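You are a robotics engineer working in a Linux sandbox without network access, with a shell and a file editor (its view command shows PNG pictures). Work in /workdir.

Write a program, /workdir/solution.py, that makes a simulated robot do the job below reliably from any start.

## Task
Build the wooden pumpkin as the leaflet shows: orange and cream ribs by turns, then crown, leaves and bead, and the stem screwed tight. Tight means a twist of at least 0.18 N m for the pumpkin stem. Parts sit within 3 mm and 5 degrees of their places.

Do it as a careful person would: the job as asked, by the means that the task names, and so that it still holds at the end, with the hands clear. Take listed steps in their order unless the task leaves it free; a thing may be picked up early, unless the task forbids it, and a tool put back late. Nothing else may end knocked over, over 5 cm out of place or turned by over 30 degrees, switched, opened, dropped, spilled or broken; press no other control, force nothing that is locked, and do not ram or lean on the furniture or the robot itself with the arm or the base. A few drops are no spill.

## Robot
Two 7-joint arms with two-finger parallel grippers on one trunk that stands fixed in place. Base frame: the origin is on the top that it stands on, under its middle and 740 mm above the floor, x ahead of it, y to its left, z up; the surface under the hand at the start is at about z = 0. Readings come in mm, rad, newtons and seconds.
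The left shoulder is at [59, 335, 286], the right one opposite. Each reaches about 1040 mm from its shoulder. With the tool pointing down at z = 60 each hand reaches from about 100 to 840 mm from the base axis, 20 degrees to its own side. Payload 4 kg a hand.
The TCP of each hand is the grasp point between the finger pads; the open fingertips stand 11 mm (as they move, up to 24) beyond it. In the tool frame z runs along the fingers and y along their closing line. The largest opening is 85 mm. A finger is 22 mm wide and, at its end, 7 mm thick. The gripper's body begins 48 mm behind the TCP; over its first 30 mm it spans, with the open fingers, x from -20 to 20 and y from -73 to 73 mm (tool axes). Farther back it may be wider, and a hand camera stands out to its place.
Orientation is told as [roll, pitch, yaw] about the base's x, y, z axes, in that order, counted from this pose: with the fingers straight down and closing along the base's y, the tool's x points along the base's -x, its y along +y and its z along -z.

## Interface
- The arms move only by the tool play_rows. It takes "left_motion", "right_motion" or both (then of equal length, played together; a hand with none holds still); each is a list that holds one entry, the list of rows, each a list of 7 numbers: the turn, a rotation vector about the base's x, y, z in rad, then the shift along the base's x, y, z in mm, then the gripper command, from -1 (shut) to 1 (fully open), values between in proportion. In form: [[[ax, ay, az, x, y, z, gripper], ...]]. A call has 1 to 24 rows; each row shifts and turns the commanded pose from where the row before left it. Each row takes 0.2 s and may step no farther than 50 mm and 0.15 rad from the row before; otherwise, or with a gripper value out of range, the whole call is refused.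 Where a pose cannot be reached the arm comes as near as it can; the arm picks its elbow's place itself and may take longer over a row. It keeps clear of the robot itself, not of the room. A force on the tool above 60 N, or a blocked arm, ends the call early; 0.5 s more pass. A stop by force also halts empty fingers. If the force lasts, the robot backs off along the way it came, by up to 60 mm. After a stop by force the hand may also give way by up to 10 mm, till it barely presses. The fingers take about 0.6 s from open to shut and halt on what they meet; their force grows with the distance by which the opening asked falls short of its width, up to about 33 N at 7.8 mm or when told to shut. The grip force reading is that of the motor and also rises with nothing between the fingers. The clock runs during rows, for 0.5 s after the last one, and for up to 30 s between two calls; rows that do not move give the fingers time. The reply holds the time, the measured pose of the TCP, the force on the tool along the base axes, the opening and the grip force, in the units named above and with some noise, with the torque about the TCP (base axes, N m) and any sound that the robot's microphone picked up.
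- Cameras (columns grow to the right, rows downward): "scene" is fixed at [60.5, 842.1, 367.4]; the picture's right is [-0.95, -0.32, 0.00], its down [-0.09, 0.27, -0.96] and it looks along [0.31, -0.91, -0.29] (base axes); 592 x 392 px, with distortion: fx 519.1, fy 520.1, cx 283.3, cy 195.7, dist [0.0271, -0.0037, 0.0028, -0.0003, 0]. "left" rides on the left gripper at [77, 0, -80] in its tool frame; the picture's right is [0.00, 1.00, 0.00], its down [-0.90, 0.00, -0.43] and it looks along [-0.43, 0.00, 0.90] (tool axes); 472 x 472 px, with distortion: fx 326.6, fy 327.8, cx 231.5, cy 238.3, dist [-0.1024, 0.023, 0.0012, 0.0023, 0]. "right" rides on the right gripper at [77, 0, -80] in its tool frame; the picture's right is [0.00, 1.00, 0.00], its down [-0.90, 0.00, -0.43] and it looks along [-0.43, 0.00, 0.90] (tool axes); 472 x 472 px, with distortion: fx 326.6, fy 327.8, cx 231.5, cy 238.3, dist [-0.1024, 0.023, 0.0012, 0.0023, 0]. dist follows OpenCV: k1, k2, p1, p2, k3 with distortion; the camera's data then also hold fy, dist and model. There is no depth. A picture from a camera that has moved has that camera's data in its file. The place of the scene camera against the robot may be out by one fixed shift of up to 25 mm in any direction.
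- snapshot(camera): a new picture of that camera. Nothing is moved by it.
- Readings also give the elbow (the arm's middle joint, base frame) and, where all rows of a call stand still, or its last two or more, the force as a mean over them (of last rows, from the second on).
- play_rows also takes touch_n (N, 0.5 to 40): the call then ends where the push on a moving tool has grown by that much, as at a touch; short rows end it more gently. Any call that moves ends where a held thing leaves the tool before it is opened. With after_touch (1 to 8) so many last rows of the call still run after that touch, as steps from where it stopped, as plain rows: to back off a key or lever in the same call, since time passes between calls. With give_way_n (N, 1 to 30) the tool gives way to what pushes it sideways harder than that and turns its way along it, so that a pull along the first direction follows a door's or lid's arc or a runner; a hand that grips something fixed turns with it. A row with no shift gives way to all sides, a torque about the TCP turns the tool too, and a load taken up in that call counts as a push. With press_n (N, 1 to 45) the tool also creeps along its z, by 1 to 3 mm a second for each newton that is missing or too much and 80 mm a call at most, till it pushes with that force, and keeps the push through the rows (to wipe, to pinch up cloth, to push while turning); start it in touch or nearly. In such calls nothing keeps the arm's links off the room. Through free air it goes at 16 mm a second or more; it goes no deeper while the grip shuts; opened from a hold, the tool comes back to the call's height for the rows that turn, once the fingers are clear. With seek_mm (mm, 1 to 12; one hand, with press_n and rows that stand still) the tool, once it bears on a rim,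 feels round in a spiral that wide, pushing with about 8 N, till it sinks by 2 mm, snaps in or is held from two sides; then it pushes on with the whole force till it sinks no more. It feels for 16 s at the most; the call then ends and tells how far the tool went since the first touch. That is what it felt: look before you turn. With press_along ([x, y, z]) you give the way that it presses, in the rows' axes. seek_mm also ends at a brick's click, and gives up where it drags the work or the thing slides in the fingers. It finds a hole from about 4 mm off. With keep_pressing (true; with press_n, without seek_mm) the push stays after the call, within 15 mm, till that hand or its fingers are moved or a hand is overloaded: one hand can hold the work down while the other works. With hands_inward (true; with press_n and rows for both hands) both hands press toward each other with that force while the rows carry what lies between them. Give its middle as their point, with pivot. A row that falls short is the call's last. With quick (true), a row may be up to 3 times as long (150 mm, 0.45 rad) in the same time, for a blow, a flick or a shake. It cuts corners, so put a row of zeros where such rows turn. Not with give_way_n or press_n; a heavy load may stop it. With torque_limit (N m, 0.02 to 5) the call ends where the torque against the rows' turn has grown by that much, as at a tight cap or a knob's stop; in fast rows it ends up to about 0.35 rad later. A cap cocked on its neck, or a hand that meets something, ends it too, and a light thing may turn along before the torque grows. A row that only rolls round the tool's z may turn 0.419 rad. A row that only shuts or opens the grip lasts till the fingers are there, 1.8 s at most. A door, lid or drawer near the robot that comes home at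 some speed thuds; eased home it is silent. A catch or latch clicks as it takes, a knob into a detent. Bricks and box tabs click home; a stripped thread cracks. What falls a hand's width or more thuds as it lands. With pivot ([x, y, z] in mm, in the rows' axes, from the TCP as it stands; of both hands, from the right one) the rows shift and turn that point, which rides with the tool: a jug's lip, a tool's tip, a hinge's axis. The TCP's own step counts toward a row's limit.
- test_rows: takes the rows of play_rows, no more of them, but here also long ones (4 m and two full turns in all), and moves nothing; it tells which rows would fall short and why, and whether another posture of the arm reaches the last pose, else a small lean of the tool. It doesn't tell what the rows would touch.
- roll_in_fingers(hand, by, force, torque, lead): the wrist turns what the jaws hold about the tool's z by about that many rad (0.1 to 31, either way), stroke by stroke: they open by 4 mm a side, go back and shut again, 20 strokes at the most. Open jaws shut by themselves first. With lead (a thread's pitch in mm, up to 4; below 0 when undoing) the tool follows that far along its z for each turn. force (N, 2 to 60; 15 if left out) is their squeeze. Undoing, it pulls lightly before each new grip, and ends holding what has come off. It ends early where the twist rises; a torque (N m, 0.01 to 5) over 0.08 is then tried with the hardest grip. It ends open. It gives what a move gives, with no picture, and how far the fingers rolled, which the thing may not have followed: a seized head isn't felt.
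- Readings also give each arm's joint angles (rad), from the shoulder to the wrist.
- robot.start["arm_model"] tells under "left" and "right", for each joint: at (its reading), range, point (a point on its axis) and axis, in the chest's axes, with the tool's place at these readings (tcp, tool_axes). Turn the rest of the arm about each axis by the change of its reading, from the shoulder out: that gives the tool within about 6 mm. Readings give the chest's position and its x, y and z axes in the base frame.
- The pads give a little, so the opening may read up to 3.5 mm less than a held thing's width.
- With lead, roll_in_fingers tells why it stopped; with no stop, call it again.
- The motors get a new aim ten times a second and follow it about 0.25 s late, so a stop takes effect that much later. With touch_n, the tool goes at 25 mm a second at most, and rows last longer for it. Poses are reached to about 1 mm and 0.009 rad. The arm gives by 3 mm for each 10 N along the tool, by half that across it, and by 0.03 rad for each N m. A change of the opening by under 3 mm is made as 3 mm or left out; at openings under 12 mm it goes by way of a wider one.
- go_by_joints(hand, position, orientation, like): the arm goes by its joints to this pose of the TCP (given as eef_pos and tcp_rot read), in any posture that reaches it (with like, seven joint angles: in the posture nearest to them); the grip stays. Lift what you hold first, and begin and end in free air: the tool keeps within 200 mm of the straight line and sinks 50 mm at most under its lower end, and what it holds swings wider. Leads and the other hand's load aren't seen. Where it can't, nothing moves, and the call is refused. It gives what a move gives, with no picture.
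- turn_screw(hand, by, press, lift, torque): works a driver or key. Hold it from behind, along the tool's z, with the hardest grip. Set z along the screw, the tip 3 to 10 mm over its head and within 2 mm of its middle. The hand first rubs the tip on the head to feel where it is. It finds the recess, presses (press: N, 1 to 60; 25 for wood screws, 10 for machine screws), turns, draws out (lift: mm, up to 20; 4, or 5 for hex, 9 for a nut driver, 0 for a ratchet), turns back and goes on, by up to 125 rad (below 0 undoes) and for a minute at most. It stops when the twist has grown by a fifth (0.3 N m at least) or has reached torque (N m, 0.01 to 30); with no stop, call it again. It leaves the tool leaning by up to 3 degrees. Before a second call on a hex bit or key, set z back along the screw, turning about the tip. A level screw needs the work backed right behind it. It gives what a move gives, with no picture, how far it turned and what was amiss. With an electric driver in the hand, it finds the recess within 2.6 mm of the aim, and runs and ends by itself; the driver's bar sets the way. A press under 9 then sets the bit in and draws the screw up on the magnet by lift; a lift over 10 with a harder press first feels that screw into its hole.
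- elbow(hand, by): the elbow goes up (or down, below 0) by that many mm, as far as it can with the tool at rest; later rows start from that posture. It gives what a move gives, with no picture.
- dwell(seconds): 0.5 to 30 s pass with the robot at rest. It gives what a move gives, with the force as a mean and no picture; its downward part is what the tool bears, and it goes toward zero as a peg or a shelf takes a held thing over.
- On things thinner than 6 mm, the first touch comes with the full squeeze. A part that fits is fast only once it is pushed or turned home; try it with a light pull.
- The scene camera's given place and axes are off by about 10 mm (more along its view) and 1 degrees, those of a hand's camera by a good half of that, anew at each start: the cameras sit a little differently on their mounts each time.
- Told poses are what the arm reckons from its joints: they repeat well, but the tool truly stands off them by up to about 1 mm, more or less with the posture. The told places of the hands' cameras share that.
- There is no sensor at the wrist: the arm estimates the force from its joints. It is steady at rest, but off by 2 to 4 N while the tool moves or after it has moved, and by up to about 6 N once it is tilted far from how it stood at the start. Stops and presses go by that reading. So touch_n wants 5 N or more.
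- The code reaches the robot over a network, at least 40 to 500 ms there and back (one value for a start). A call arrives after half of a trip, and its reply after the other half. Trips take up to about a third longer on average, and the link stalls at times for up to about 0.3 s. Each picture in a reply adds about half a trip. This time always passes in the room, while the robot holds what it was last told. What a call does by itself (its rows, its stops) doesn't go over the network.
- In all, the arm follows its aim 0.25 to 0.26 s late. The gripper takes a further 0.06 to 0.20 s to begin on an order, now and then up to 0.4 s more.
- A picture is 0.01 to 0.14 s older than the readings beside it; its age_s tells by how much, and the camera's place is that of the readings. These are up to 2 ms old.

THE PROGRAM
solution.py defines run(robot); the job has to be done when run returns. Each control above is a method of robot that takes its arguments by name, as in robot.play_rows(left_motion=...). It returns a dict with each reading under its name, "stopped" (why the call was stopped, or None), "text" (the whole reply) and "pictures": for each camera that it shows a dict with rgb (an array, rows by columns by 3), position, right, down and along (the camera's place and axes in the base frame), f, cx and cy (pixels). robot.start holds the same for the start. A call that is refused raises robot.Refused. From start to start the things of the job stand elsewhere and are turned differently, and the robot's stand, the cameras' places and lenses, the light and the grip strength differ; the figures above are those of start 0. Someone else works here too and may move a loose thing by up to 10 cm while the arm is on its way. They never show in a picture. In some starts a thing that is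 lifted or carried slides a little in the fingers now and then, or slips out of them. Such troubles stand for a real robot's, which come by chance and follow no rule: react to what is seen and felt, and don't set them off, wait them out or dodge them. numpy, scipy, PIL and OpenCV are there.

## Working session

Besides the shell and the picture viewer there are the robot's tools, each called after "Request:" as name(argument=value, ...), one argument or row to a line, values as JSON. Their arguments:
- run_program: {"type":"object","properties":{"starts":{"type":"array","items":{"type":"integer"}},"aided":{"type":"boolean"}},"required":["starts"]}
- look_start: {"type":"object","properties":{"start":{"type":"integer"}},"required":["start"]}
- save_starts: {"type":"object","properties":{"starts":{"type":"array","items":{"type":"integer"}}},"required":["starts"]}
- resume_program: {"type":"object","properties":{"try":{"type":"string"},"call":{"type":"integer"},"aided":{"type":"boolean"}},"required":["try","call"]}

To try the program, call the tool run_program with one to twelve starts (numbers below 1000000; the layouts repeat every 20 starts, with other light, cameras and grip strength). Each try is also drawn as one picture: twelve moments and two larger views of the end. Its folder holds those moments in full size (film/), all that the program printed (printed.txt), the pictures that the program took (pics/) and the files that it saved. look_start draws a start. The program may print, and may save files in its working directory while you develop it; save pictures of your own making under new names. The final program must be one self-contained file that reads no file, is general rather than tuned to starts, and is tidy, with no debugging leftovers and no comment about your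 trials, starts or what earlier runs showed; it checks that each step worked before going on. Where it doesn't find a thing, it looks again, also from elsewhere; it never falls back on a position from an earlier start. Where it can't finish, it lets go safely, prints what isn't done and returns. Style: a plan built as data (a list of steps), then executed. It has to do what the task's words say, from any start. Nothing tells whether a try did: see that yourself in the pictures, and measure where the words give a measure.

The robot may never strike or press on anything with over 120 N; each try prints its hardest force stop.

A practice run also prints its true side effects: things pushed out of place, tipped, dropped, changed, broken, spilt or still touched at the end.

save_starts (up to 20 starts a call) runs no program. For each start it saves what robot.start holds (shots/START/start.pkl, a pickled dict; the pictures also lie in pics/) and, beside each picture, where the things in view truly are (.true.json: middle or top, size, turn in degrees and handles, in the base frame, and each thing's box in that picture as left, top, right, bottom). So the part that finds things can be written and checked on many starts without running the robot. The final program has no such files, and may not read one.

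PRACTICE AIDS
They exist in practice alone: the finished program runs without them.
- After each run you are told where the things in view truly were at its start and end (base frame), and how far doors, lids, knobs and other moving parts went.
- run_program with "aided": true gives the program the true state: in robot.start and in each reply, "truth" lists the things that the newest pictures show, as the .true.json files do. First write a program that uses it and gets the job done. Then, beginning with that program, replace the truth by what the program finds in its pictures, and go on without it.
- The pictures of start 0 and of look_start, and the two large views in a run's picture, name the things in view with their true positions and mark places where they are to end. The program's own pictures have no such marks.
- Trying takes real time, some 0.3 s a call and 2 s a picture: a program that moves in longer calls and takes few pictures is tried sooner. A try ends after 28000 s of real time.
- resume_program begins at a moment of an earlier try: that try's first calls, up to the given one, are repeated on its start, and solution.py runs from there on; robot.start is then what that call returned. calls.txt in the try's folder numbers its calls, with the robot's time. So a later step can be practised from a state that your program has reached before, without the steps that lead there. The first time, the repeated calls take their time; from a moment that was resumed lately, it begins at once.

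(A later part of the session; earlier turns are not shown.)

```bash
cd /workdir; cat src/e_arm.py src/f_grasps.py src/g_hand.py
```

```text
# ------------------------------------------------------------------ arms, obstacles and free ways

class Arm:
    """The kinematics of one arm. Postures are planned with the elbow straight above the arm's line."""

    def __init__(self, model, chest):
        rest, points, axes = chest.copy(), [], []
        for angle, point, axis in zip(model["at"], np.array(model["point"]), unit(np.array(model["axis"]))):
            points.append(carry(rest, point))
            axes.append(rest[:3, :3] @ axis)
            rest = rest @ shift(*point) @ turn(*(-angle * axis)) @ shift(*-point)
        self.shoulder = np.append(points[0][:2], points[1][2])
        self.lengths = np.diff([points[1][2], points[3][2], points[5][2], carry(rest, model["tcp"])[2]])
        self.signs = np.sign(np.sum(axes, axis=1))
        self.tool_turn = np.eye(4)
        self.tool_turn[:3, :3] = Rotation.from_matrix(rest[:3, :3] @ np.transpose(model["tool_axes"])).as_matrix()
        self.low, self.high = np.sort(np.array(model["range"]) * self.signs[:, None], axis=1).T
        self.low[3], self.low[5] = 0.3, 0.2

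    def forward(self, joints):
        """Tool poses, elbows and wrists for a stack of postures."""
        upper = Rotation.from_euler("ZYZ", joints[:, :3])
        lower = upper * Rotation.from_euler("YZ", joints[:, 3:5])
        hand = lower * Rotation.from_euler("YZ", joints[:, 5:])
        elbow = self.shoulder + upper.apply([0, 0, self.lengths[0]])
        wrist = elbow + lower.apply([0, 0, self.lengths[1]])
        poses = np.tile(np.eye(4), (len(joints), 1, 1))
        poses[:, :3, :3] = hand.as_matrix()
        poses[:, :3, 3] = wrist + hand.apply([0, 0, self.lengths[2]])
        return poses @ self.tool_turn, elbow, wrist

    def inverse(self, poses):
        """Postures for a stack of tool poses, and how many rad each keeps from the joints' ends."""
        upper, lower, hand = self.lengths
        reach = poses[:, :3, 3] - hand * poses[:, :3, 2] - self.shoulder
        cosine = ((reach ** 2).sum(1) - upper ** 2 - lower ** 2) / (2 * upper * lower)
        bend = np.arccos(np.clip(cosine, -1, 1))
        heading = np.arctan2(reach[:, 1], reach[:, 0])
        lean = (np.arctan2(norm(reach[:, :2], axis=1), reach[:, 2])
                - np.arctan2(lower * np.sin(bend), upper + lower * np.cos(bend)))
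        forearm = Rotation.from_euler("ZY", np.column_stack([heading, lean + bend])).as_matrix()
        rest = forearm.transpose(0, 2, 1) @ poses[:, :3, :3] @ self.tool_turn[:3, :3].T
        joints = np.column_stack([heading, lean, 0 * lean, bend, np.arctan2(rest[:, 1, 2], rest[:, 0, 2]),
                                  np.arccos(np.clip(rest[:, 2, 2], -1, 1)), np.arctan2(rest[:, 2, 1], -rest[:, 2, 0])])
        return joints, self.slack(joints)

    def slack(self, joints):
        return (np.minimum(joints - self.low, self.high - joints) - [0.2, 0, 0, 0, 0.3, 0.02, 0.15]).min(-1)

    def links(self, joints):
        """Tool poses, and the middles of balls (LINK_RADII) that cover the arm from the shoulder on."""
        poses, elbow, wrist = self.forward(joints)
        flange = poses[:, :3, 3] - 200 * poses[:, :3, 2]
        spans = [(self.shoulder, elbow, 8), (elbow, wrist, 6), (wrist, flange, 3)]
        return poses, np.stack([a + (b - a) * k / n for a, b, n in spans for k in range(1, n + 1)], 1)


LINK_RADII = np.array([52.0] * 7 + [60.0] + [50.0] * 5 + [52.0] + [42.0] * 3)
NO_POINTS = np.zeros((0, 3))

# What is around an arm: shapes with their poses, and the links of the other arm.
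Around = namedtuple("Around", "shapes links")


class Thing:
    """Something on the bench. Its place is its pose on its support: the bench (None), a thing or a hand."""

    def __init__(self, name, shape, colours, grasps=(), restings=(np.eye(4),)):
        self.name, self.shape, self.colours, self.grasps, self.restings = name, shape, colours, grasps, restings
        self.place = self.support = self.seat = None
        self.misses = 0

    def put(self, place, support=None):
        self.place, self.support = place, support

    @property
    def pose(self):
        if self.place is None or self.support is None:
            return self.place
        return None if self.support.pose is None else self.support.pose @ self.place

    @property
    def middle(self):
        return carry(self.pose, self.shape.middle)


class Room:
    """What the arms must keep clear of."""

    def __init__(self, arms, things):
        self.things = things
        self.fixed = [(TRUNK, np.eye(4))] + [(Shape(Solid(circle(49, 16), [0, arm.shoulder[2] + 50])),
                                              shift(*arm.shoulder[:2])) for arm in arms]
        self.bench, self.wall, self.unsure = None, None, []

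    def on(self, support):
        return [thing for thing in self.things if thing.support is support]

    def placed(self, without=()):
        """Shapes and poses of the things that stand at a known place."""
        return [(thing.shape, thing.pose) for thing in self.things if thing.pose is not None
                and thing not in without and (thing.support is None or thing.support in self.things)]

    def whole(self, thing):
        """The shape of a thing together with all that sits on it."""
        if not self.on(thing):
            return thing.shape
        return Shape(*thing.shape.solids,
                     *(solid.moved(part.place) for part in self.on(thing) for solid in part.shape.solids))

    def distance(self, points, obstacles, within):
        """Distance of points from the obstacles and the wall."""
        result = np.full(points.shape[:-1], 1e3) if self.wall is None else self.wall[3] - points @ self.wall[:3]
        low, high = points.reshape(-1, 3).min(0), points.reshape(-1, 3).max(0)
        for shape, pose in obstacles:
            middle = carry(pose, shape.middle)
            if norm(middle - np.clip(middle, low, high)) < norm(shape.high - shape.middle) + within:
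                result = np.minimum(result, shape.distance(pose, points, within))
        return result

    def clearance(self, arm, joints, width, around, load=NO_POINTS):
        """The room round arm, hand and the load's points in each of these postures; big parts must leave more."""
        poses, links = arm.links(joints)
        hand = hand_shape(round(width)).points
        spare = np.append(np.interp(-hand[:, 2], [0, 45, 110], [0, 3, 8]), np.zeros(len(load)))
        points = carry(poses, np.vstack([hand, load]))
        elbow, wrist = links[:, 7] - arm.shoulder, links[:, 13] - arm.shoulder
        stray = np.minimum(0.62 * norm(elbow[:, :2], axis=1), 0.75 * norm(np.cross(elbow, unit(wrist)), axis=1))
        rooms = [points[..., 2] + 8 - 2 * spare,
                 self.distance(points, around.shapes, 40) - spare,
                 self.distance(points, self.fixed, 40) - 6,
                 norm(points[:, ::5, None] - links[:, None, :6], axis=-1) - LINK_RADII[0] - 5,
                 np.minimum(self.distance(links, around.shapes, 100), links[..., 2]) - LINK_RADII - 12,
                 self.distance(links[:, 3:], self.fixed, 100) - LINK_RADII[3:] - 10,
                 self.distance(links[:, 7], [], 0) - stray - LINK_RADII[7],
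                 norm(points[:, ::5, None] - around.links, axis=-1) - LINK_RADII - 22,
                 norm(links[:, :, None] - around.links, axis=-1) - LINK_RADII - LINK_RADII[:, None] - 25]
        return np.min([room.reshape(len(joints), -1).min(1) for room in rooms], 0)


def joint_way(start, end):
    """How far it is between postures, each joint counting by how much it swings the hand."""
    return norm((end - start) * [1.5, 1.5, 1, 1.2, 1, 1, 0.4], axis=-1)


def joint_line(start, end, step=0.06):
    return np.linspace(start, end, 2 + int(joint_way(start, end) / step))


def pose_line(corners, step=12.0):
    """Poses along straight lines through these corner poses."""
    poses = [corners[0]]
    for start, end in zip(corners, corners[1:]):
        rotation, way = turn_between(start, end), end[:3, 3] - start[:3, 3]
        count = 1 + int(max(norm(way) / step, norm(rotation) / 0.08))
        for part in np.arange(1, count + 1) / count:
            pose = turn(*(part * rotation)) @ start
            pose[:3, 3] = start[:3, 3] + part * way
            poses.append(pose)
    return np.array(poses)


def stopovers(arm, start, goal):
    """Postures that a way may lead through: round both ends, near the line between them and high over it."""
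    poses, _, wrists = arm.forward(np.array([start, goal]))
    raised = np.array([shift(*(pull * (arm.shoulder - wrist)[:2]), up) @ pose @ shift(z=-back)
                       for pose, wrist in zip(poses, wrists) for pull in (0.0, 0.15, -0.15)
                       for up, back in ((70, 0), (0, 70), (150, 0), (70, 90), (260, 0))])
    beside = np.array([shift(*way, 35) @ pose for pose in poses for way in circle(55, 6)])
    joints, slack = arm.inverse(np.vstack([raised, beside]))
    chance = np.random.default_rng(0).uniform(size=(60, 7))
    high = start + (goal - start) * chance[:, :1]
    near = high[::2] + (chance[1::2] - 0.5) * [0.5, 0.5, 0, 0.5, 0.5, 0.5, 0.8]
    high[:, 0] += 1.4 * (chance[:, 1] - 0.5)
    high[:, 1] = chance[:, 2] * 0.9 - 0.3
    high[:, 3] = 1.1 + 0.9 * chance[:, 3] - 0.8 * high[:, 1]
    high[:, 4] *= chance[:, 4]
    high[:, 5] = np.minimum(np.pi - high[:, 1] - high[:, 3], 1.9)
    high[:, 6] = start[6] + (goal - start)[6] * chance[:, 6]
    return np.vstack([joints[slack > 0], near[arm.slack(near) > 0], high[arm.slack(high) > 0]])


def free_way(arm, start, goal, clearance, margin):
    """Corner postures of a clear way between two postures, or None. Near its ends it may have less room."""
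    corners = np.vstack([start, goal, stopovers(arm, start, goal)])
    first, last = clearance(corners[:2]) - 1.5

    def clear(joints):
        needed = np.minimum(first + 25 * joint_way(start, joints), last + 25 * joint_way(goal, joints))
        return clearance(joints) > np.minimum(needed, margin)

    @lru_cache(maxsize=None)
    def passable(one, other):
        line = joint_line(corners[one], corners[other])
        return all(clear(line[k::4]).all() for k in (2, 0, 1, 3) if k < len(line))

    if passable(0, 1):
        return [start, goal]
    corners = corners[clear(corners)]
    lengths = joint_way(corners[:, None], corners) + 0.3
    for _ in range(400):
        before, route = dijkstra(lengths, indices=1, return_predecessors=True)[1], [0]
        if before[0] < 0:
            break
        while route[-1] != 1:
            route.append(before[route[-1]])
        blocked = next((leg for leg in zip(route, route[1:]) if not passable(*leg)), None)
        if blocked is None:
            return list(corners[route])
        lengths[blocked] = lengths[blocked[::-1]] = np.inf
    return None


# ------------------------------------------------------------------ ways to hold each part

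# A grasp: the tool's pose in the part's frame, the opening before and the width in the grip, a cost,
# and whether a part that is held like this can be fitted to the pumpkin.
Grasp = namedtuple("Grasp", "pose opening width cost fits")
DOWN = np.diag([-1.0, 1.0, -1.0, 1.0])
LEANS = (0, 10, -10, 20, -20, 30, -30, 40, -40)

# How a rib and the stem lie on the bench.
RIB_LYING = [shift(z=3) @ turn(x=side * np.pi / 2) @ shift(-68, 0, -80) for side in (1, -1)]
STEM_LYING = shift(z=13) @ turn(y=radians(94)) @ shift(z=-22.5)


def edge_grasp(pose, x, y, heading, width, lean, flip, cost=0.0, fits=True):
    """Takes a thing that lies at this pose by its edges, around the point x, y, fingertips just off the top."""
    lean = radians(lean)
    corner = shift(x, y, 1.0) @ turn(z=heading) @ shift(x=-np.clip(12 * lean, -2, 2)) @ turn(y=lean)
    tool = corner @ shift(x=-np.clip(40 * lean, -8.5, 8.5)) @ DOWN @ shift(z=-fingertip(width)) @ flip
    return Grasp(inv(pose) @ tool, min(85, width + 20), width, cost + (lean / 0.3) ** 2, fits)


def rib_grasps():
    """By the faces at the top of the arch, leaning in the rib's plane; or across the band, as it lies flat."""
    grasps = [Grasp(shift(68, 0, 126) @ turn(y=radians(lean)) @ DOWN @ shift(z=-12) @ flip, 20, 6,
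                    (lean / 20) ** 2 + 1.5 * (flip is FLIPS[0]), True)
              for lean in (0, 10, -10, 20, -20, 30, 40) for flip in FLIPS]
    for pose in RIB_LYING:
        for x, z, slope in ((88.2, 85.5, 90), (84.4, 64.6, 70), (75.7, 48.9, 51), (63.2, 37.3, 35)):
            along = pose[:3, :3] @ [np.cos(radians(slope)), 0, np.sin(radians(slope))]
            grasps += [edge_grasp(pose, *carry(pose, (x, 0, z))[:2], np.arctan2(along[1], along[0]), 21, lean, flip, 1, False)
                       for lean in LEANS[:7] for flip in FLIPS]
    return grasps


def disc_grasps(width):
    return [edge_grasp(np.eye(4), 0, 0, radians(heading), width, lean, FLIPS[0])
            for heading in range(0, 360, 12) for lean in LEANS]


def leaf_grasps(shape):
    """Across the eye, where the rod can't tip it; or, only to move it, across the blade or end to end."""
    outline = shape.solids[0].outline
    widest = outline[outline[:, 1].argmax()]
    holds = [(-2 * np.cos(heading), heading, 26, abs(heading), True) for heading in radians([0, 12, -12])]
    holds += [(widest[0] - 2, 0, 2 * widest[1], 0.0, False)]
    holds += [(shape.middle[0], np.pi / 2, np.ptp(outline[:, 0]), 2.0, False)] * int(np.ptp(outline[:, 0]) < 70)
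    return [edge_grasp(np.eye(4), x, 0, heading, width, lean, flip, cost + 1.5 * fits * (flip is FLIPS[0]), fits)
            for x, heading, width, cost, fits in holds for lean in LEANS for flip in FLIPS]


def stem_grasps():
    """Along its axis, to screw it on; or from the side, leaning far enough to stand it up."""
    grasps = [Grasp(flat(0, 0, radians(heading), 24) @ DOWN @ shift(z=-fingertip(23)), 44, 23, 0.0, True)
              for heading in range(30, 360, 60)]
    return grasps + [edge_grasp(STEM_LYING, 10 - 0.17 * lean, 0, 0, 26, lean, flip, abs(lean) / 15 - (lean / 17) ** 2, False)
                     for lean in (*LEANS, 45, 50, 55, 60) for flip in FLIPS]


def rod_grasps():
    """By the smooth part of the rod."""
    return [Grasp(flat(0, 0, radians(heading), 155) @ turn(y=radians(lean)) @ DOWN @ shift(z=-8), 32, 8, (lean / 20) ** 2, False)
            for heading in range(0, 360, 30) for lean in (0, 20, -20)]


# ------------------------------------------------------------------ driving one hand

GIVE = 0.3  # how far the arm yields to each newton


class Hand:
    """One arm with its gripper and its camera. The aim is the pose that the arm was last told to take."""

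    def __init__(self, robot, side):
        self.robot, self.side = robot, side
        self.arm = Arm(robot.start["arm_model"][side], shift(*robot.start["chest position"]))
        self.load = self.grasp = None
        self.note(robot.start)
        self.aim, self.opening = self.pose, self.width
        self.camera = inv(self.pose) @ View(robot.start["pictures"][side], self).told
        self.mounting, self.calibrated, self.tint, self.rest = np.eye(4), False, None, None

    def note(self, reply):
        reading = {key.partition("_")[2]: value for key, value in reply.items() if key.startswith(self.side)}
        self.pose = shift(*reading["eef_pos"])
        self.pose[:3, :3] = Rotation.from_euler("xyz", reading["tcp_rot"]).as_matrix() @ DOWN[:3, :3]
        self.width, self.joints, self.elbow = reading["width"], reading["joint angles"], np.array(reading["elbow"])
        self.force, self.moment = np.array(reading["wrist_force"]), np.array(reading["moment"])
        self.reply = reply
        if self.load and not self.opening and (self.width < self.grasp.width / 2 or "left the tool" in str(reply["stopped"])):
            thing, self.load, self.aim = self.load, None, self.pose
            thing.put(thing.pose)
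            raise Lost(thing)
        return reply["stopped"]

    @property
    def posture(self):
        return self.arm.inverse(self.pose[None])[0][0]

    def rows(self, poses):
        command = float(np.clip(self.opening / 42.5 - 1, -1, 1))
        return [[*turn_between(start, end).tolist(), *(end - start)[:3, 3].tolist(), command]
                for start, end in zip([self.aim, *poses], poses)]

    def play(self, poses, **options):
        """Goes through these poses, one a row. Tells why it stopped early, if it did."""
        for first in range(0, len(poses), 24):
            some = poses[first:first + 24]
            stopped = self.note(self.robot.play_rows(**{self.side + "_motion": [self.rows(some)]}, **options))
            if stopped:
                line = pose_line([self.aim, *some], 0.2)
                nearest = min(line, key=lambda pose: apart(pose, self.pose))
                self.aim = nearest if apart(nearest, self.pose) < 3 else self.pose
                return stopped
            self.aim = some[-1] if apart(some[-1], self.pose) < 8 else self.pose
        return None

    def move(self, *corners, step=20.0, **options):
        return self.play(pose_line([self.aim, *corners], step)[1:], **options)

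    def glide(self, *corners, **options):
        """A move that is meant to meet nothing."""
        if stopped := self.move(*corners, **options):
            raise Failed(stopped)

    def press(self, poses, force, **options):
        """Goes through these poses while it pushes down, and takes the push off again."""
        stopped = self.play(poses, press_n=force, press_along=[0, 0, -1], **options)
        self.aim = self.pose if stopped else shift(z=-GIVE * force) @ self.pose
        self.play([self.pose])

    def grip(self, opening):
        self.opening = opening
        self.play([self.aim])

    def follow(self, way):
        """Goes along straight lines in joint space through these postures."""
        poses = []
        for start, end in zip(way, way[1:]):
            line = self.arm.forward(joint_line(start, end, 0.008))[0]
            rows = np.cumsum([0] + [max(norm((b - a)[:3, 3]) / 40, norm(turn_between(a, b)) / 0.125)
                                    for a, b in zip(line, line[1:])])
            marks = np.linspace(0, rows[-1], 2 + int(rows[-1]))
            poses += [line[np.abs(rows - mark).argmin()] for mark in marks]
        return self.play(poses)

    @property
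    def twisted(self):
        """Whether the arm has strayed from the kind of posture that the plans reckon with."""
        return abs(self.joints[2]) > 1.4 or norm(self.arm.forward(self.posture[None])[1][0] - self.elbow) > 170

    def swing_to(self, pose):
        """Goes to a pose high in free air by the joints, ending with the elbow up."""
        angles = Rotation.from_matrix(pose[:3, :3] @ DOWN[:3, :3]).as_euler("xyz")
        like = self.arm.inverse(pose[None])[0][0] * self.arm.signs
        self.note(self.robot.go_by_joints(hand=self.side, position=pose[:3, 3].tolist(),
                                          orientation=angles.tolist(), like=like.tolist()))
        self.aim = pose if apart(pose, self.pose) < 5 else self.pose

    def wait(self, seconds=0.5):
        self.note(self.robot.dwell(seconds=seconds))

    def look(self):
        self.wait()
        if apart(self.aim, self.pose) > 2.5:
            self.aim = self.pose
        return View(self.robot.snapshot(camera=self.side)["pictures"][self.side], self)
```

```bash
cd /workdir; cat src/h_moving.py src/i_watching.py src/j_finding_again.py
```

```text
# ------------------------------------------------------------------ the shop, and moving about in it

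class Shop:
    """The robot, the kit and what is known of where everything is."""

    def __init__(self, robot):
        self.robot = robot
        self.hands = [Hand(robot, side) for side in ("left", "right")]
        self.working = self.hands[0]
        things = [Thing("leaflet", LEAFLET, ["paper"]), Thing("base", BASE, ["walnut"], rod_grasps()),
                  Thing("crown", CROWN, ["walnut"], disc_grasps(66)), Thing("bead", BEAD, ["beech"], disc_grasps(28)),
                  Thing("large leaf", LARGE_LEAF, ["green"], leaf_grasps(LARGE_LEAF)),
                  Thing("small leaf", SMALL_LEAF, ["yellow"], leaf_grasps(SMALL_LEAF)),
                  Thing("stem", STEM, ["bark"], stem_grasps(), [STEM_LYING, np.eye(4)])]
        for colour, shown in (("orange", ["orange"]), ("cream", ["cream", "beech"])):
            things.append(rack := Thing(f"{colour} rack", RACK, shown))
            for number, seat in enumerate(RACK_SEATS, 1):
                things.append(rib := Thing(f"{colour} rib {number}", RIB, [colour], rib_grasps(), RIB_LYING))
                rib.put(seat, rack)
        self.things = {thing.name: thing for thing in things}
        self.base = self.things["base"]
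        self.room = Room([hand.arm for hand in self.hands], things)

    def other(self, hand):
        return self.hands[hand is self.hands[0]]

    def around(self, hand, without=(), posture=None):
        """What a hand must keep clear of. The other arm rests, unless it holds something or has a posture given."""
        other = self.other(hand)
        if posture is None:
            posture = other.posture if other.load and other.load not in without else other.rest
        (tool,), (links,) = other.arm.links(posture[None])
        shapes = self.room.placed(without) + self.room.unsure + [(hand_shape(round(other.width)), tool)]
        if other.load and other.load not in without:
            shapes.append((other.load.shape, tool @ other.load.place))
        return Around(shapes, links)


def choose_rests(shop):
    """Gives each arm a folded posture, as far to its own side as the wall allows.

    An arm that stands by the wall must not lean back, as its elbow may then swing to any side.
    """
    for hand in shop.hands:
        outward, around = np.sign(hand.arm.shoulder[1]), Around([], np.full((len(LINK_RADII), 3), 1e4))
        cramped = shop.room.distance(hand.arm.shoulder[None], [], 0)[0] < 260
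        if cramped:
            hand.arm.low[1] = 0.06
        poses = np.array([flat(*hand.arm.shoulder[:2], outward * radians(heading))
                          @ flat(370 if cramped else 270, 0, outward * np.pi / 2, 430) @ DOWN for heading in range(60, -31, -15)])
        postures = hand.arm.inverse(poses)[0]
        room = shop.room.clearance(hand.arm, postures, 85, around)
        hand.rest = postures[np.argmax(room > min(room.max() - 5, 35))]


def carried_points(hand):
    """Points in the tool's frame that stand for the load, as it is and after sliding a little."""
    if hand.load is None:
        return np.array([[0, side * hand.width / 2, 42.0] for side in (-1, 0, 1)])
    points = carry(hand.load.place, hand.load.shape.points)
    return np.vstack([points, points[::3] + [0, 0, 10]])


def go(shop, hand, goal):
    """Takes the hand by a clear way to a posture, with the other arm where it is; if need be, by way of its rest."""
    around, load = shop.around(hand, posture=shop.other(hand).posture), carried_points(hand)
    clearance = partial(shop.room.clearance, hand.arm, width=hand.width, around=around, load=load)
    for tries_left in (3, 2, 1, 0):
        if apart(hand.pose, hand.arm.forward(goal[None])[0][0]) < 5:
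            return
        routes = ([free_way(hand.arm, *leg, clearance, margin) for leg in zip(stops, stops[1:])]
                  for stops in ([hand.posture, goal], [hand.posture, hand.rest, goal]) for margin in (20, 11, 5))
        legs = next((legs for legs in routes if all(legs)), None)
        if legs is None or not tries_left:
            raise NoWay(f"the {hand.side} hand has no clear way")
        if stopped := hand.follow(sum(legs, [])):
            raise Failed(stopped)
        if tries_left < 3:
            hand.aim = hand.pose


def rest(shop, hand):
    go(shop, hand, hand.rest)
    if hand.twisted:
        with suppress(shop.robot.Refused):
            hand.swing_to(hand.aim)


def travel(shop, hand, pose):
    """Takes the hand to a pose. The other arm first gets out of the way, unless it holds something."""
    if shop.other(hand).load is None:
        rest(shop, shop.other(hand))
        shop.working = hand
    if hand.twisted and hand.load is None:
        rest(shop, hand)
    go(shop, hand, hand.arm.inverse(pose[None])[0][0])


def room_along(shop, hand, corners, width, around, load=NO_POINTS):
    """The clearance of a hand that goes straight through these poses; below zero if it can't."""
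    joints, slack = hand.arm.inverse(pose_line(corners, 15.0))
    if slack.min() < 0 or np.abs(np.diff(joints, axis=0)).max(initial=0) > 0.6:
        return -1.0
    return shop.room.clearance(hand.arm, joints, width, around, load).min()


def effort(hand, poses):
    """How awkward each of these poses is for the hand, infinite if it is out of reach; and the postures."""
    joints, slack = hand.arm.inverse(poses)
    stretch = norm(poses[:, :2, 3] - hand.arm.shoulder[:2], axis=1)
    lowest = carry(poses, [(102, 0, -85), (-57, 0, -86), (0, 0, -200)])[..., 2].min(1)
    return np.where((slack > 0.02) & (lowest > 9), 4 * np.maximum(0.3 - slack, 0) + (np.maximum(stretch - 400, 0) / 200) ** 2, np.inf), joints


VIEW_LEANS = np.array([(forward, aside) for _ in range(18) for forward in (-40, -20, 0, 20, 40) for aside in (-20, 0, 20)])
VIEW_TURNS = np.array([turn(z=radians(20 * (k // 15))) @ turn(radians(aside), radians(forward)) @ DOWN
                       for k, (forward, aside) in enumerate(VIEW_LEANS)])


def leaning(lean=(0, 0), unlike=()):
    """The wish for a view with the tool leaning about so, and from another side than in the given views."""
    def cost(cameras):
        likeness = [np.exp(-(norm(cameras[:, :3, :3] - view.told[:3, :3], axis=(1, 2)) / 1.2) ** 2) for view in unlike]
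        return norm(VIEW_LEANS - lean, axis=1) / 15 + 2.5 * sum(likeness)
    return cost


def viewpoints(shop, hand, point, distance, wish, without):
    """The best clear poses from which a hand sees a point, each with its cost."""
    cameras, poses = VIEW_TURNS @ hand.camera, VIEW_TURNS.copy()
    eyes = point - distance * cameras[:, :3, :3] @ unit(np.array([0, -0.15, 1]))
    poses[:, :3, 3] = eyes - cameras[:, :3, 3]
    costs, joints = effort(hand, poses)
    costs += wish(cameras) + 0.5 * joint_way(joints, hand.posture) + (hand is not shop.working)
    spots = point + np.array([(0, 0, 8), (25, 0, 8), (-25, 0, 8), (0, 25, 8), (0, -25, 8)])
    screens, around, found = shop.room.placed(without) + shop.room.fixed, shop.around(hand), []
    for k in np.argsort(costs)[:np.isfinite(costs).sum()]:
        if sum(cost < costs[k] for cost, *_ in found) >= 3:
            break
        if shop.room.clearance(hand.arm, joints[k:k + 1], hand.width, around, carried_points(hand))[0] > 15:
            hidden = np.any([shape.hides(place, spots, eyes[k], 2.0) for shape, place in screens], 0).mean()
            way = shop.room.clearance(hand.arm, joint_line(hand.posture, joints[k], 0.5), hand.width, around)
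            found.append((costs[k] + 6 * hidden + max(-way.min(), 0) / 25, hand, poses[k]))
    return found


def look_at(shop, point, distance, wish=leaning(), hands=None, without=()):
    """Takes a picture of a point from a clear place, with a free hand."""
    options = [option for hand in hands or [hand for hand in shop.hands if hand.load is None]
               for option in viewpoints(shop, hand, point, distance, wish, without)]
    for _, hand, pose in sorted(options, key=lambda option: option[0])[:4]:
        with suppress(NoWay):
            travel(shop, hand, pose)
            return hand.look()
    raise NoWay("no hand can look there")


# ------------------------------------------------------------------ measuring where things are

def family(shop, thing):
    return [thing, *shop.room.on(thing)]


def in_the_way(shop, thing):
    """Everything else that may hide a thing."""
    held = [(hand.load.shape, hand.load.pose) for hand in shop.hands if hand.load not in (None, thing)]
    held += [(finger_shape(round(hand.width)), hand.pose) for hand in shop.hands if hand.load is thing]
    return shop.room.placed(family(shop, thing)) + shop.room.fixed + held


def fit_on_bench(shop, thing, view, reach=0.0, swing=0.0):
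    """Fits a thing that rests on the bench to a picture, first searching that far round its last known pose."""
    shape, others, pose = shop.room.whole(thing), in_the_way(shop, thing), thing.pose
    if thing.shape in (BASE, RACK):
        pose = level(pose)
        spread = (3, 3, 1, 0.003, 0.003, 0.05) if view.hand.calibrated else (8, 8, 8, 0.02, 0.02, 0.1)
    else:
        spread = (3, 3, 0, 0, 0, 0.1 * (shape not in ROUND))
    if reach:
        poses = nearby_poses(pose, shape.middle, reach, swing * (spread[5] > 0), int(reach / 1.7))
        pose = best_pose(view, shape, poses, others)
    return fit_pose([view], shape, pose, spread, others)


def seen(fit):
    return fit.share > 0.5 and fit.count >= 25


def calibrate(shop, hand):
    """Finds how the hand's camera sits on its mount, from pictures of the base from several sides."""
    base, first, views, matches = shop.base, level(shop.base.pose), [], []

    def errors(guess):
        pose, mounting = first @ flat(*guess[:3]), nudge(guess[3:])
        return np.concatenate([found.weight * misfit(view, pose, found, view.told @ mounting)
                               for view, found in zip(views, matches)] + [guess / [30, 30, 1, 3, 3, 3, 0.005, 0.005, 0.005]])

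    hand.grip(85)
    guess, hand.mounting = np.zeros(9), np.eye(4)
    for lean, distance in [((0, 0), 290), ((-20, 0), 250), ((0, 20), 240), ((20, 0), 250), ((0, -20), 290), ((-20, 0), 240)]:
        view = look_at(shop, carry(base.pose, (0, 0, 60)), distance, leaning(lean, views), [hand], [base])
        fit = fit_on_bench(shop, base, view, 26, SLOT_ANGLE / 2)
        log("   calibrate", hand.side, round(fit.share, 2), fit.count, fit.pose[:3, 3])
        if not seen(fit):
            raise Lost(base)
        pose = fit.pose @ turn(z=SLOT_ANGLE * round(wrap(yaw_of(base.pose) - yaw_of(fit.pose)) / SLOT_ANGLE))
        views.append(view)
        matches.append(match_edges(view, BASE, pose, in_the_way(shop, base), 0))
        for tolerance in (5.0, 0.6):
            result = least_squares(errors, guess, loss="soft_l1", f_scale=tolerance, x_scale="jac")
            guess = result.x
        base.put(first @ flat(*guess[:3]))
        hand.mounting = nudge(guess[3:])
    log("   mounting", guess[3:6], 1000 * guess[6:], np.quantile(np.abs(result.fun), 0.8))
    if np.quantile(np.abs(result.fun), 0.8) > 1.2:
        raise Failed("the pictures of the base do not agree")
    hand.calibrated = True


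def measure(shop, thing, view):
    """Takes the pose of a thing on the bench from a close picture."""
    fit = fit_on_bench(shop, thing, view, 8 * (thing.shape not in (BASE, RACK)), 0.15)
    log("   measure", thing.name, round(fit.share, 2), fit.count, (inv(thing.pose) @ fit.pose)[:3, 3], 1000 * turn_between(thing.pose, fit.pose))
    if not seen(fit):
        raise Lost(thing)
    thing.put(fit.pose)


def sits(shop, thing, view):
    """Whether a part is to be seen in its seat. A leaf may droop and be turned there; its turn is noted."""
    loose, seat = thing.shape in LEAVES, thing.seat.pose
    spread = (1, 1, 3, 0.04, 0.2, 0.1) if loose else (1, 1, 3, 0.03, 0.03, 0.03)
    fits = [fit_pose([view], thing.shape, seat @ turn(y=droop), spread, in_the_way(shop, thing), seat if loose else None)
            for droop in (0, 0.14)[:1 + loose]]
    fit = max(fits, key=lambda fit: fit.share)
    off = inv(seat) @ fit.pose
    log("   sits", thing.name, round(fit.share, 2), fit.count, carry(off, thing.shape.middle) - thing.shape.middle, 1000 * turn_between(np.eye(4), off), true_offset(shop, None, thing.seat.pose, thing))
    if loose:
        thing.put(thing.seat.place @ turn(z=yaw_of(off)), thing.seat.support)
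    point = np.zeros(3) if loose else thing.shape.middle
    return fit.share > 0.72 and fit.count >= 20 and abs((carry(off, point) - point)[2]) < 3.5


def fit_in_hand(shop, hand, view, spread, search=False):
    """Fits the hand's load to a picture; the search covers the ways in which it can slide between the pads."""
    thing, pads = hand.load, hand.pose @ shift(z=fingertip(hand.width) - 8)
    pose, others = thing.pose, in_the_way(shop, thing)
    if search:
        slides = itertools.product(np.linspace(-12, 12, 17), np.linspace(-12, 12, 17), np.linspace(-0.24, 0.24, 17))
        poses = pads @ np.array([shift(x, 0, z) @ turn(y=angle) for x, z, angle in slides]) @ inv(pads) @ pose
        pose = best_pose(view, thing.shape, poses, others)
    fit = fit_pose([view], thing.shape, pose, spread, others, pads)
    change = inv(pads) @ fit.pose @ inv(thing.pose) @ pads
    log("   hold", thing.name, round(fit.share, 2), fit.count, change[:3, 3], 1000 * turn_between(np.eye(4), change), "width", hand.width, true_offset(shop, hand, fit.pose))
    return fit


def edge_on(hand):
    """Whether the hand holds a rib by its faces, so that its own camera sees only the rib's edge."""
    return hand.load.shape is RIB and abs(hand.load.place[1, 1]) > 0.9


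def check_hold(shop, hand, view):
    """Corrects the load's pose in the fingers from the hand's own picture. Tells whether that was enough.

    Of a rib's edge only the lean and the offset across its plane are trusted; a slide within it is merely noticed.
    """
    thing = hand.load
    if edge_on(hand):
        fit = fit_in_hand(shop, hand, view, (2, 1, 2, 0.003, 0, 0.003))
        enough = fit.share > 0.5 and norm(carry(fit.pose, thing.shape.middle) - thing.middle) < 3.2
        fit = fit_in_hand(shop, hand, view, (0, 1, 0, 0.003, 0, 0.003))
    else:
        fit = fit_in_hand(shop, hand, view, (2, 1, 1, 0.015, 0.04, 0.05))
        if fit.share < 0.75:
            searched = fit_in_hand(shop, hand, view, (3, 1, 3, 0.015, 0.1, 0.1), True)
            fit = searched if searched.share > fit.share + 0.08 else fit
        enough = seen(fit)
    if seen(fit):
        thing.put(inv(hand.pose) @ fit.pose, hand)
    return enough


def look_from_side(shop, hand):
    """Measures with the other hand's camera how the load has slid, against the pads in the same picture."""
    def face_on(cameras):
        facing = np.abs(cameras[:, :3, 2] @ hand.pose[:3, 1])
        return np.where(facing > 0.72, 8 - 8 * facing, np.inf)

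    thing, other = hand.load, shop.other(hand)
    view = look_at(shop, thing.middle, 230, face_on, [other])
    hand.wait()
    fit = fit_in_hand(shop, hand, view, (3, 1.5, 3, 0, 0.1, 0), True)
    tool = hand.pose @ shift(y=hand.pose[:3, 1] @ (carry(fit.pose, thing.shape.middle) - thing.middle))
    pads = fit_pose([view], pad_shape(hand.width), tool, (2, 0, 2, 0, 0, 0),
                    [(thing.shape, fit.pose), (knuckle_shape(hand.width), tool)], tool)
    log("   side pads", round(pads.share, 2), pads.count, (inv(hand.pose) @ pads.pose)[:3, 3])
    rest(shop, other)
    if not seen(fit):
        raise NoWay(f"the {thing.name} is not to be seen from the side")
    thing.put(inv(pads.pose if pads.share > 0.5 and pads.count > 15 else tool) @ fit.pose, hand)


def look_over_load(shop, hand):
    """Has the other hand look at the load: where it is, else held up in front of the robot."""
    try:
        look_from_side(shop, hand)
    except NoWay:
        here, poses = hand.aim, np.array([flat(400, 0, radians(yaw), 340) @ DOWN for yaw in range(0, 360, 30)])
        costs = effort(hand, poses)[0] + 3 * np.abs(poses[:, 1, 0])
        travel(shop, hand, poses[costs.argmin()])
        with suppress(NoWay):
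            look_from_side(shop, hand)
        travel(shop, hand, here)


def know_hold(shop, hand, view):
    if not check_hold(shop, hand, view):
        look_over_load(shop, hand)


# ------------------------------------------------------------------ looking for things

# Where the hands look round from before anything is known: ahead, aside, up, the first yaw and the lean in degrees.
LOOKOUTS = [(350, 170, 440, 20, -8), (330, 80, 470, 50, 8)]
PUMPKIN_RANGE = Shape(Solid(circle(200, 24), [0, 215]))


def look_round(hand, lookout):
    """Pictures all round from high over the bench."""
    (x, y, z, first_yaw, lean), outward, views = lookout, np.sign(hand.arm.shoulder[1]), []
    poses = [flat(x, outward * y, outward * radians(yaw), z) @ turn(y=radians(lean)) @ DOWN for yaw in range(first_yaw, 331, 70)]
    for posture in hand.arm.inverse(np.array([*poses, flat(375, outward * 240, outward * np.pi, 430) @ DOWN]))[0]:
        if stopped := hand.follow([hand.posture, posture]):
            raise Failed(stopped)
        if len(views) < len(poses):
            views.append(hand.look())
    return views


def guess_pose(shop, thing, views, allowed=1.0):
    """Where the pictures' colours put a thing, or None."""
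    allowed = np.float32(depth_within(shop.room.bench, GRID) > 12) * allowed
    shape = BASE if thing is shop.base else shop.room.whole(thing)
    score, pose = likely_pose(views, shape, thing.colours, thing.restings, shop.room.placed(family(shop, thing)), allowed)
    log("   guess", thing.name, round(score, 2), carry(pose, shape.middle), round(np.degrees(yaw_of(pose))))
    return pose if score > 0.3 else None


def size_up(shop, views, names):
    """Finds the bench, these big things and the wall behind the leaflet. Tells whether all were found."""
    room, things = shop.room, [shop.things[name] for name in names]
    room.bench = bench_outline(views)
    for thing in things:
        thing.put(guess_pose(shop, thing, views))
    if any(thing.pose is None for thing in things):
        return False
    room.wall = max(sides_of(room.bench), key=lambda side: side[:3] @ shop.things["leaflet"].pose[:3, 0])
    doubt = 5 if all(hand.calibrated for hand in shop.hands) else 18
    room.wall[3] = max(room.wall[3] - doubt, *(room.wall[:3] @ hand.arm.shoulder + 92 for hand in shop.hands))
    choose_rests(shop)
    return True


def colour_share(view, thing):
    """How much of a thing's middle plane shows its colours."""
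    pixels = view.pixels(carry(thing.pose, thing.shape.points))
    return view.sample(colour_votes(view, thing.colours, []), pixels[None])[0, :, 0].mean()


def settle(shop, thing, view, pose):
    """Fits a thing to a close picture from a guess, which may be turned end for end or, for the base, by some slots."""
    before, fits = thing.pose, []
    ways = 10 if thing is shop.base and shop.room.on(thing) else 1 if thing.shape in ROUND else 2
    for way in range(ways):
        thing.put(pivoted(pose, thing.shape.middle, 2 * np.pi * way / ways))
        fit = fit_on_bench(shop, thing, view, 15, SLOT_ANGLE / 2 if thing is shop.base else 0.25)
        thing.put(fit.pose)
        fits.append((fit.share + 0.2 * sum(colour_share(view, part) for part in shop.room.on(thing)), fit))
    fit = max(fits, key=lambda scored: scored[0])[1]
    log("   settle", thing.name, [(round(a, 2), round(b.share, 2), b.count) for a, b in fits], true_offset(shop, None, fit.pose, thing))
    thing.put(fit.pose if fit.share > 0.6 and seen(fit) else before)
    return thing.place is fit.pose


def least_seen(shop, thing, views, hope):
    """The point of the bench round which most hope is left that the pictures have not ruled out."""
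    known = shop.room.placed(family(shop, thing))
    weight = from_above(views, [colour_votes(view, thing.colours, known) for view in views], 0)[1]
    left = hope * np.exp(-weight / 0.5) * (shop.room.distance(GRID + (0, 0, 5), known + shop.room.fixed, 20) > 10)
    return GRID.reshape(-1, 3)[(cv2.GaussianBlur(left, (0, 0), 50 / CELL) * (left > 0.3 * hope)).argmax()]


def search(shop, thing, views=()):
    """Finds a thing on the bench: in the given pictures, else round its last place, else where no picture has shown."""
    views, allowed = list(views), np.ones(GRID.shape[:2], np.float32)
    hope = 1.0 * (depth_within(shop.room.bench, GRID) > 12)
    if thing.pose is not None:
        hope /= 1 + (norm((GRID - thing.middle)[..., :2], axis=-1) / 150) ** 4
    for _ in range(20):
        pose = guess_pose(shop, thing, views, allowed) if views else None
        point = least_seen(shop, thing, views, hope) if pose is None else carry(pose, thing.shape.middle)
        distance = 400 if pose is None else 190 + norm(thing.shape.high - thing.shape.middle)
        distance += 140 * bool(shop.room.unsure)
        log("   search", thing.name, "at", point, distance, "call", shop.robot.n)
        with suppress(NoWay):
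            views.append(look_at(shop, point, distance, leaning(unlike=views[-1:]), without=family(shop, thing)))
            if pose is not None and settle(shop, thing, views[-1], pose):
                return
        near = norm((GRID - point)[..., :2], axis=-1) < 30
        hope[near] = 0
        allowed[near] *= 1 if pose is None else 0.6
    raise NoWay(f"the {thing.name} is not to be found")


def find_again(shop, thing):
    """Finds a thing that has been moved or has slipped from the fingers."""
    if thing is shop.base:
        shop.room.unsure = [(PUMPKIN_RANGE, thing.pose)]
        for hand in shop.hands:
            rest(shop, hand)
    elif thing.seat and norm((thing.pose - thing.seat.pose)[:2, 3]) < 40:
        thing.put(thing.seat.place, thing.seat.support)
        view = look_at(shop, thing.middle, 250, leaning((0, 20)), without=[thing])
        measure(shop, thing.support, view)
        if sits(shop, thing, view):
            return
    if thing.shape not in (BASE, RACK):
        thing.put(flat(*thing.middle[:2], 0) @ thing.restings[0])
        thing.seat = None
    search(shop, thing)
    shop.room.unsure = []
```

```bash
cd /workdir; cat src/j_handling.py src/l_plan.py
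```

```text
# ------------------------------------------------------------------ choosing how to bring a part to its place

class Spot:
    """A place for a part: on the bench (support None), on a thing, or in the air for the taker's move."""

    def __init__(self, place, support=None, cost=0.0, taker=None):
        self.place, self.support, self.cost, self.taker = place, support, cost, taker

    @property
    def pose(self):
        return self.place if self.support is None else self.support.pose @ self.place


Move = namedtuple("Move", "hand grasp goal cost")
STAND_OFF = shift(z=-85)


def way_out(thing, pose, support, tool):
    """The tool's poses as it draws a part from its place out into free air."""
    if support is None:
        return [tool, shift(z=12) @ tool, shift(z=12) @ tool @ shift(z=-40)]
    if thing.shape is RIB:
        return [tool, shift(z=14) @ tool, shift(*pose[:3, :3] @ [20, 0, 44]) @ tool]
    return [tool, shift(z=max(ROD_TOP - pose[2, 3], 0) + 30) @ tool]


def room_at(shop, hand, thing, grasp, spot):
    """The clearance for taking a part from this spot, or for leaving it there."""
    around, load = shop.around(hand, family(shop, thing)), carry(inv(grasp.pose), thing.shape.points)
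    on_rod = spot.support is shop.base and thing.shape is not RIB
    tool = shift(z=12 * on_rod) @ spot.pose @ grasp.pose
    if spot.taker:
        return room_to_hand_over(shop, hand, thing, tool, load, spot)
    room = room_along(shop, hand, [tool, tool @ STAND_OFF], grasp.opening, around)
    if room > 0:
        way = way_out(thing, spot.pose, spot.support, tool)
        room = min(room, room_along(shop, hand, way, grasp.width, around),
                   room_along(shop, hand, way[-1:], grasp.width, around, load))
    return room


def room_for_taking(shop, hand, thing, grasp, start):
    """The same for taking it; each grasp that has missed it where it lies asks for more."""
    if start is None:
        return 7
    return room_at(shop, hand, thing, grasp, start) - 4 * thing.misses * (start.place is thing.pose)


def room_to_hand_over(shop, giver, thing, tool, load, spot):
    taker, grasp = spot.taker.hand, spot.taker.grasp
    other_tool, postures = spot.pose @ grasp.pose, giver.arm.inverse(np.array([tool, tool @ STAND_OFF]))[0]
    around = shop.around(taker, [thing], postures[0])
    room = room_along(shop, taker, [other_tool, other_tool @ STAND_OFF], grasp.opening, around)
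    if room > 0:
        around = shop.around(giver, [thing], taker.arm.inverse(other_tool[None])[0][0])
        room = min(room, room_along(shop, giver, [tool, tool @ STAND_OFF], 42, around),
                   room_along(shop, giver, [tool], 42, shop.around(giver, [thing]), load))
    return room


def choose_move(shop, thing, start, goals, holds, onward=bool):
    """The easiest move from a spot (None: the part is in the hand) to any goal from which onward finds a way."""
    options, places = [], np.array([goal.pose for goal in goals]).reshape(-1, 1, 4, 4)
    for hand, grasps in holds:
        grasps = [grasp for grasp in grasps if grasp.fits or not any(goal.support is shop.base for goal in goals)]
        tools = np.array([grasp.pose for grasp in grasps]).reshape(-1, 4, 4)
        costs, joints = np.array([grasp.cost + 0.7 * (hand is not shop.working) for grasp in grasps]), hand.posture[None]
        if start and grasps:
            efforts, joints = effort(hand, start.pose @ tools)
            costs += efforts + 0.3 * effort(hand, start.pose @ tools @ STAND_OFF)[0]
        usable = np.nonzero(np.isfinite(costs))[0]
        if len(usable) and goals:
            efforts, there = effort(hand, (places @ tools[usable]).reshape(-1, 4, 4))
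            total = (efforts.reshape(len(goals), -1) + costs[usable] + np.array([[goal.cost] for goal in goals])
                     + 0.2 * joint_way(there.reshape(len(goals), -1, 7), joints[usable] if start else joints))
            options += [(total[k, n], hand, grasps[usable[n]], goals[k]) for k, n in np.argwhere(np.isfinite(total))]
    room_to_take, checks, best = {}, 0, None
    for cost, hand, grasp, goal in sorted(options, key=lambda option: option[0]):
        if best and cost >= best.cost - 0.3 or checks > (60 if best else 600):
            break
        if (hand, id(grasp)) not in room_to_take:
            room_to_take[hand, id(grasp)] = room_for_taking(shop, hand, thing, grasp, start)
        room = room_to_take[hand, id(grasp)]
        if room > 1 and (not best or cost + max(7 - room, 0) < best.cost) and onward(goal):
            room, checks = min(room, room_at(shop, hand, thing, grasp, goal)), checks + 1
            if room > 1 and (not best or cost + max(7 - room, 0) < best.cost):
                best = Move(hand, grasp, goal, cost + max(7 - room, 0))
    return best


def crowding(shop, thing, points):
    """How bad each of these points on the bench is for a part: near other things, or far from the robot's front."""
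    obstacles = shop.room.placed(family(shop, thing)) + shop.room.fixed
    room = shop.room.distance(points, obstacles, 200) - norm(thing.shape.high - thing.shape.middle)
    return np.maximum(130 - room, 0) / 30 + norm(points[:, :2] - (380, 0), axis=1) / 200, room


def free_stops(shop, thing, restings):
    """Spots on the bench with room around them."""
    points = np.array([(x, y, 5.0) for x in range(-100, 700, 50) for y in range(-600, 601, 50)])
    points = points[depth_within(shop.room.bench, points) > 110]
    costs, room = crowding(shop, thing, points)
    return [Spot(flat(*points[k, :2], radians(yaw)) @ resting, cost=costs[k])
            for k in np.argsort(costs)[:25] if room[k] > 25 for yaw in range(0, 360, 30) for resting in restings]


def meetings(thing, taker):
    """Spots in the air in front of the robot, for passing a part to the hand that makes this move."""
    poses = np.array([flat(x, y, radians(yaw), 330) @ turn(x=radians(tilt)) @ turn(y=radians(lean)) @ shift(*-thing.shape.middle)
                      for x, y in ((380, 0), (380, 130), (380, -130), (280, 0)) for yaw in range(0, 360, 30)
                      for tilt in (-50, -35, 35, 50) for lean in (0, -25, 25)])
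    costs = effort(taker.hand, poses @ taker.grasp.pose)[0] + effort(taker.hand, poses @ taker.grasp.pose @ STAND_OFF)[0]
    return [Spot(pose, cost=cost, taker=taker) for pose, cost in zip(poses, costs) if np.isfinite(cost)]


def holds_of(shop, thing, start):
    if start is None:
        return [(thing.support, [thing.support.grasp._replace(pose=inv(thing.place))])]
    return [(hand, thing.grasps) for hand in shop.hands]


def last_move(shop, thing, start, goals):
    """A move that takes a part to one of its goals; a rib that is taken by its edges goes by way of the other hand."""
    holds = holds_of(shop, thing, start)
    move = choose_move(shop, thing, start, goals, holds)
    if move or thing.shape is not RIB or start and start.support:
        return move
    moves = []
    for giver, grasps in holds:
        if taker := choose_move(shop, thing, None, goals, [(shop.other(giver), thing.grasps)]):
            by_edges = [grasp for grasp in grasps if not grasp.fits]
            moves.append(choose_move(shop, thing, start, meetings(thing, taker), [(giver, by_edges)]))
    return min(filter(None, moves), key=lambda either: either.cost, default=None)


def next_move(shop, thing, goals):
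    """The next move toward a part's goals, or None: straight there if it can be, else by stops on the bench."""
    stops = free_stops(shop, thing, thing.restings)

    @lru_cache(maxsize=None)
    def first_move(start, stops_left):
        if not stops_left:
            return last_move(shop, thing, start, goals)
        return choose_move(shop, thing, start, stops, holds_of(shop, thing, start),
                           lambda stop: first_move(stop, stops_left - 1))

    here = None if thing.support in shop.hands else Spot(thing.place, thing.support)
    return first_move(here, 0) or first_move(here, 1) or first_move(here, 2)


def pressing_grasps(thing):
    """Shut fingertips on top of a part, leaning in all ways."""
    spot = carry(thing.pose, RIB_BAND if thing.shape is RIB else thing.shape.middle)
    above = spot + np.outer(np.arange(0, 40, 0.5), (0, 0, 1))
    top = above[np.argmax(thing.shape.distance(thing.pose, above) > 0)]
    tips = carry(VIEW_TURNS, finger_shape(0).edges.point)
    return [Grasp(inv(thing.pose) @ shift(*top - points[points[:, 2] < points[:, 2].min() + 1].mean(0)) @ pose,
                  0, 0, norm(lean) / 20, False) for pose, points, lean in zip(VIEW_TURNS, tips, VIEW_LEANS)]


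def choose_drag(shop, thing):
    """The hand, the grasp and the way by which a part is best drawn along the bench into the open."""
    points, obstacles = carry(thing.pose, thing.shape.points), shop.room.placed([thing]) + shop.room.fixed
    ways = np.array([(*way, 0) for length in (35, 70, 105) for way in circle(length, 24)])
    swept = points + ways[:, None, None] * np.linspace(0.2, 1, 9)[:, None, None]
    needed = min(shop.room.distance(points, obstacles, 20).min(), 4) - 1
    ways = ways[(shop.room.distance(swept, obstacles, 20).min((1, 2)) > needed)
                & (depth_within(shop.room.bench, swept).min((1, 2)) > 40)]
    grasps, presses = pressing_grasps(thing), []
    for hand in shop.hands:
        tools, around = thing.pose @ np.array([grasp.pose for grasp in grasps]), shop.around(hand, [thing])
        for cost, grasp, tool in zip(effort(hand, tools)[0], grasps, tools):
            room = room_along(shop, hand, [tool, tool @ STAND_OFF], 0, around) if np.isfinite(cost) else 0
            if room > 1:
                presses.append((cost + grasp.cost + max(12 - room, 0) / 2, hand, grasp, tool, around, min(room - 1, 5)))
    presses.sort(key=lambda press: press[0])
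    for way in ways[np.argsort(crowding(shop, thing, thing.middle + ways)[0])]:
        for _, hand, grasp, tool, around, needed in presses[:15]:
            end = shift(*way) @ tool
            if room_along(shop, hand, [tool, end, end @ STAND_OFF], 0, around) > needed:
                return hand, grasp, way
    raise NoWay(f"no hand can get at the {thing.name}")


# ------------------------------------------------------------------ the plan

def withdraw(shop, hand):
    """Draws a hand back from close quarters: a load straight up, empty fingers back the way they point."""
    if room_along(shop, hand, [hand.pose], hand.width, shop.around(hand), carried_points(hand)) < 10:
        hand.move(shift(z=60) @ hand.aim if hand.load else hand.aim @ shift(z=-60), step=6)


def persist(shop, action, tries=8):
    """Does something until it has worked, setting things right after each mishap."""
    lost = []
    while True:
        try:
            while lost:
                find_again(shop, lost[-1])
                lost.pop()
            return action()
        except Failed as mishap:
            log("MISHAP", repr(mishap), "call", shop.robot.n)
            checkpoint(shop, "mishap")
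            tries -= 3 if isinstance(mishap, NoWay) else 1
            if tries <= 0:
                raise
            if isinstance(mishap, Lost) and mishap.thing not in lost:
                lost.append(mishap.thing)
            withdraw(shop, shop.working)


def survey(shop):
    """Finds everything on the bench, and how the hands' cameras sit."""
    for hand in shop.hands:
        outward = np.sign(hand.arm.shoulder[1])
        hand.glide(shift(z=50) @ hand.aim, step=30)
        hand.swing_to(flat(375, outward * 240, outward * radians(30), 430) @ DOWN)
    views = []
    for lookout in LOOKOUTS:
        for hand in shop.hands:
            views += look_round(hand, lookout)
            hand.tint = bench_tint([view for view in views if view.hand is hand])
        if size_up(shop, views, ["leaflet", "base", "orange rack", "cream rack"]):
            break
    else:
        raise NoWay("the leaflet, the base and the racks are not all to be seen")
    for hand in reversed(shop.hands):
        persist(shop, partial(calibrate, shop, hand))
    size_up(shop, views, ["leaflet"])
    for name in ("orange rack", "cream rack", "crown", "large leaf", "small leaf", "bead", "stem"):
        persist(shop, partial(search, shop, shop.things[name], views))


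def free_slots(shop, rib):
    """The slots in which this rib keeps the colours by turns."""
    taken = {round(yaw_of(part.place) / SLOT_ANGLE) % 10: part.colours for part in shop.room.on(shop.base)}
    return [turn(z=slot * SLOT_ANGLE) for slot in range(10) if slot not in taken
            and all((colours == rib.colours) == ((slot - other) % 2 == 0) for other, colours in taken.items())]


def on_rod(height, reference="orange rib 1", angles=range(0, 360, 15)):
    """The places on the rod at this height, pointing at these angles from a part that is already fitted."""
    return lambda shop, part: [flat(0, 0, yaw_of(shop.things[reference].seat.place) + radians(angle), height) for angle in angles]


Step = namedtuple("Step", "action part details")
PLAN = [
    *(Step(bring, f"{colour} rib {number}", [free_slots]) for colour in ("orange", "cream") for number in range(1, 6)),
    Step(bring, "crown", [on_rod(134)]),
    Step(bring, "large leaf", [on_rod(146, "orange rib 1", range(206, 566, 72))]),
    Step(straighten, "large leaf", []),
    Step(bring, "small leaf", [on_rod(154, "large leaf", [131])]),
    Step(straighten, "small leaf", []),
    Step(bring, "bead", [on_rod(162)]),
    Step(bring, "stem", [on_rod(180)]),
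    Step(tighten, "stem", []),
]


def stand_clear(shop):
    """Puts down whatever a hand still holds and takes both hands away from the work."""
    for hand in shop.hands:
        with suppress(Failed, shop.robot.Refused):
            withdraw(shop, hand)
            if thing := hand.load:
                stops = free_stops(shop, thing, [*thing.restings, shift(z=-thing.shape.low[2])])
                if move := choose_move(shop, thing, None, stops, holds_of(shop, thing, None)):
                    set_down(shop, thing, move)
            rest(shop, hand)


def run(robot):
    robot = Spy(robot)
    try:
        shop, to_do = Shop(robot) if "STATE" not in globals() else resumed_shop(robot, STATE_N, STATE), list(PLAN)
        try:
            if "STATE" not in globals():
                survey(shop)
                checkpoint(shop, "surveyed")
            while to_do and not globals().get("SURVEY_ONLY"):
                action, part, details = to_do[0]
                persist(shop, partial(action, shop, shop.things[part], *details))
                to_do.pop(0)
        except (Failed, robot.Refused) as reason:
            print(f"Stopped: {reason}. Not done:", ", ".join(f"{step.action.__name__} {step.part}" for step in to_do))
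            log("STOPPED", reason)
            robot.save()
        if shop.room.wall is not None:
            stand_clear(shop)
    finally:
        robot.save()
```

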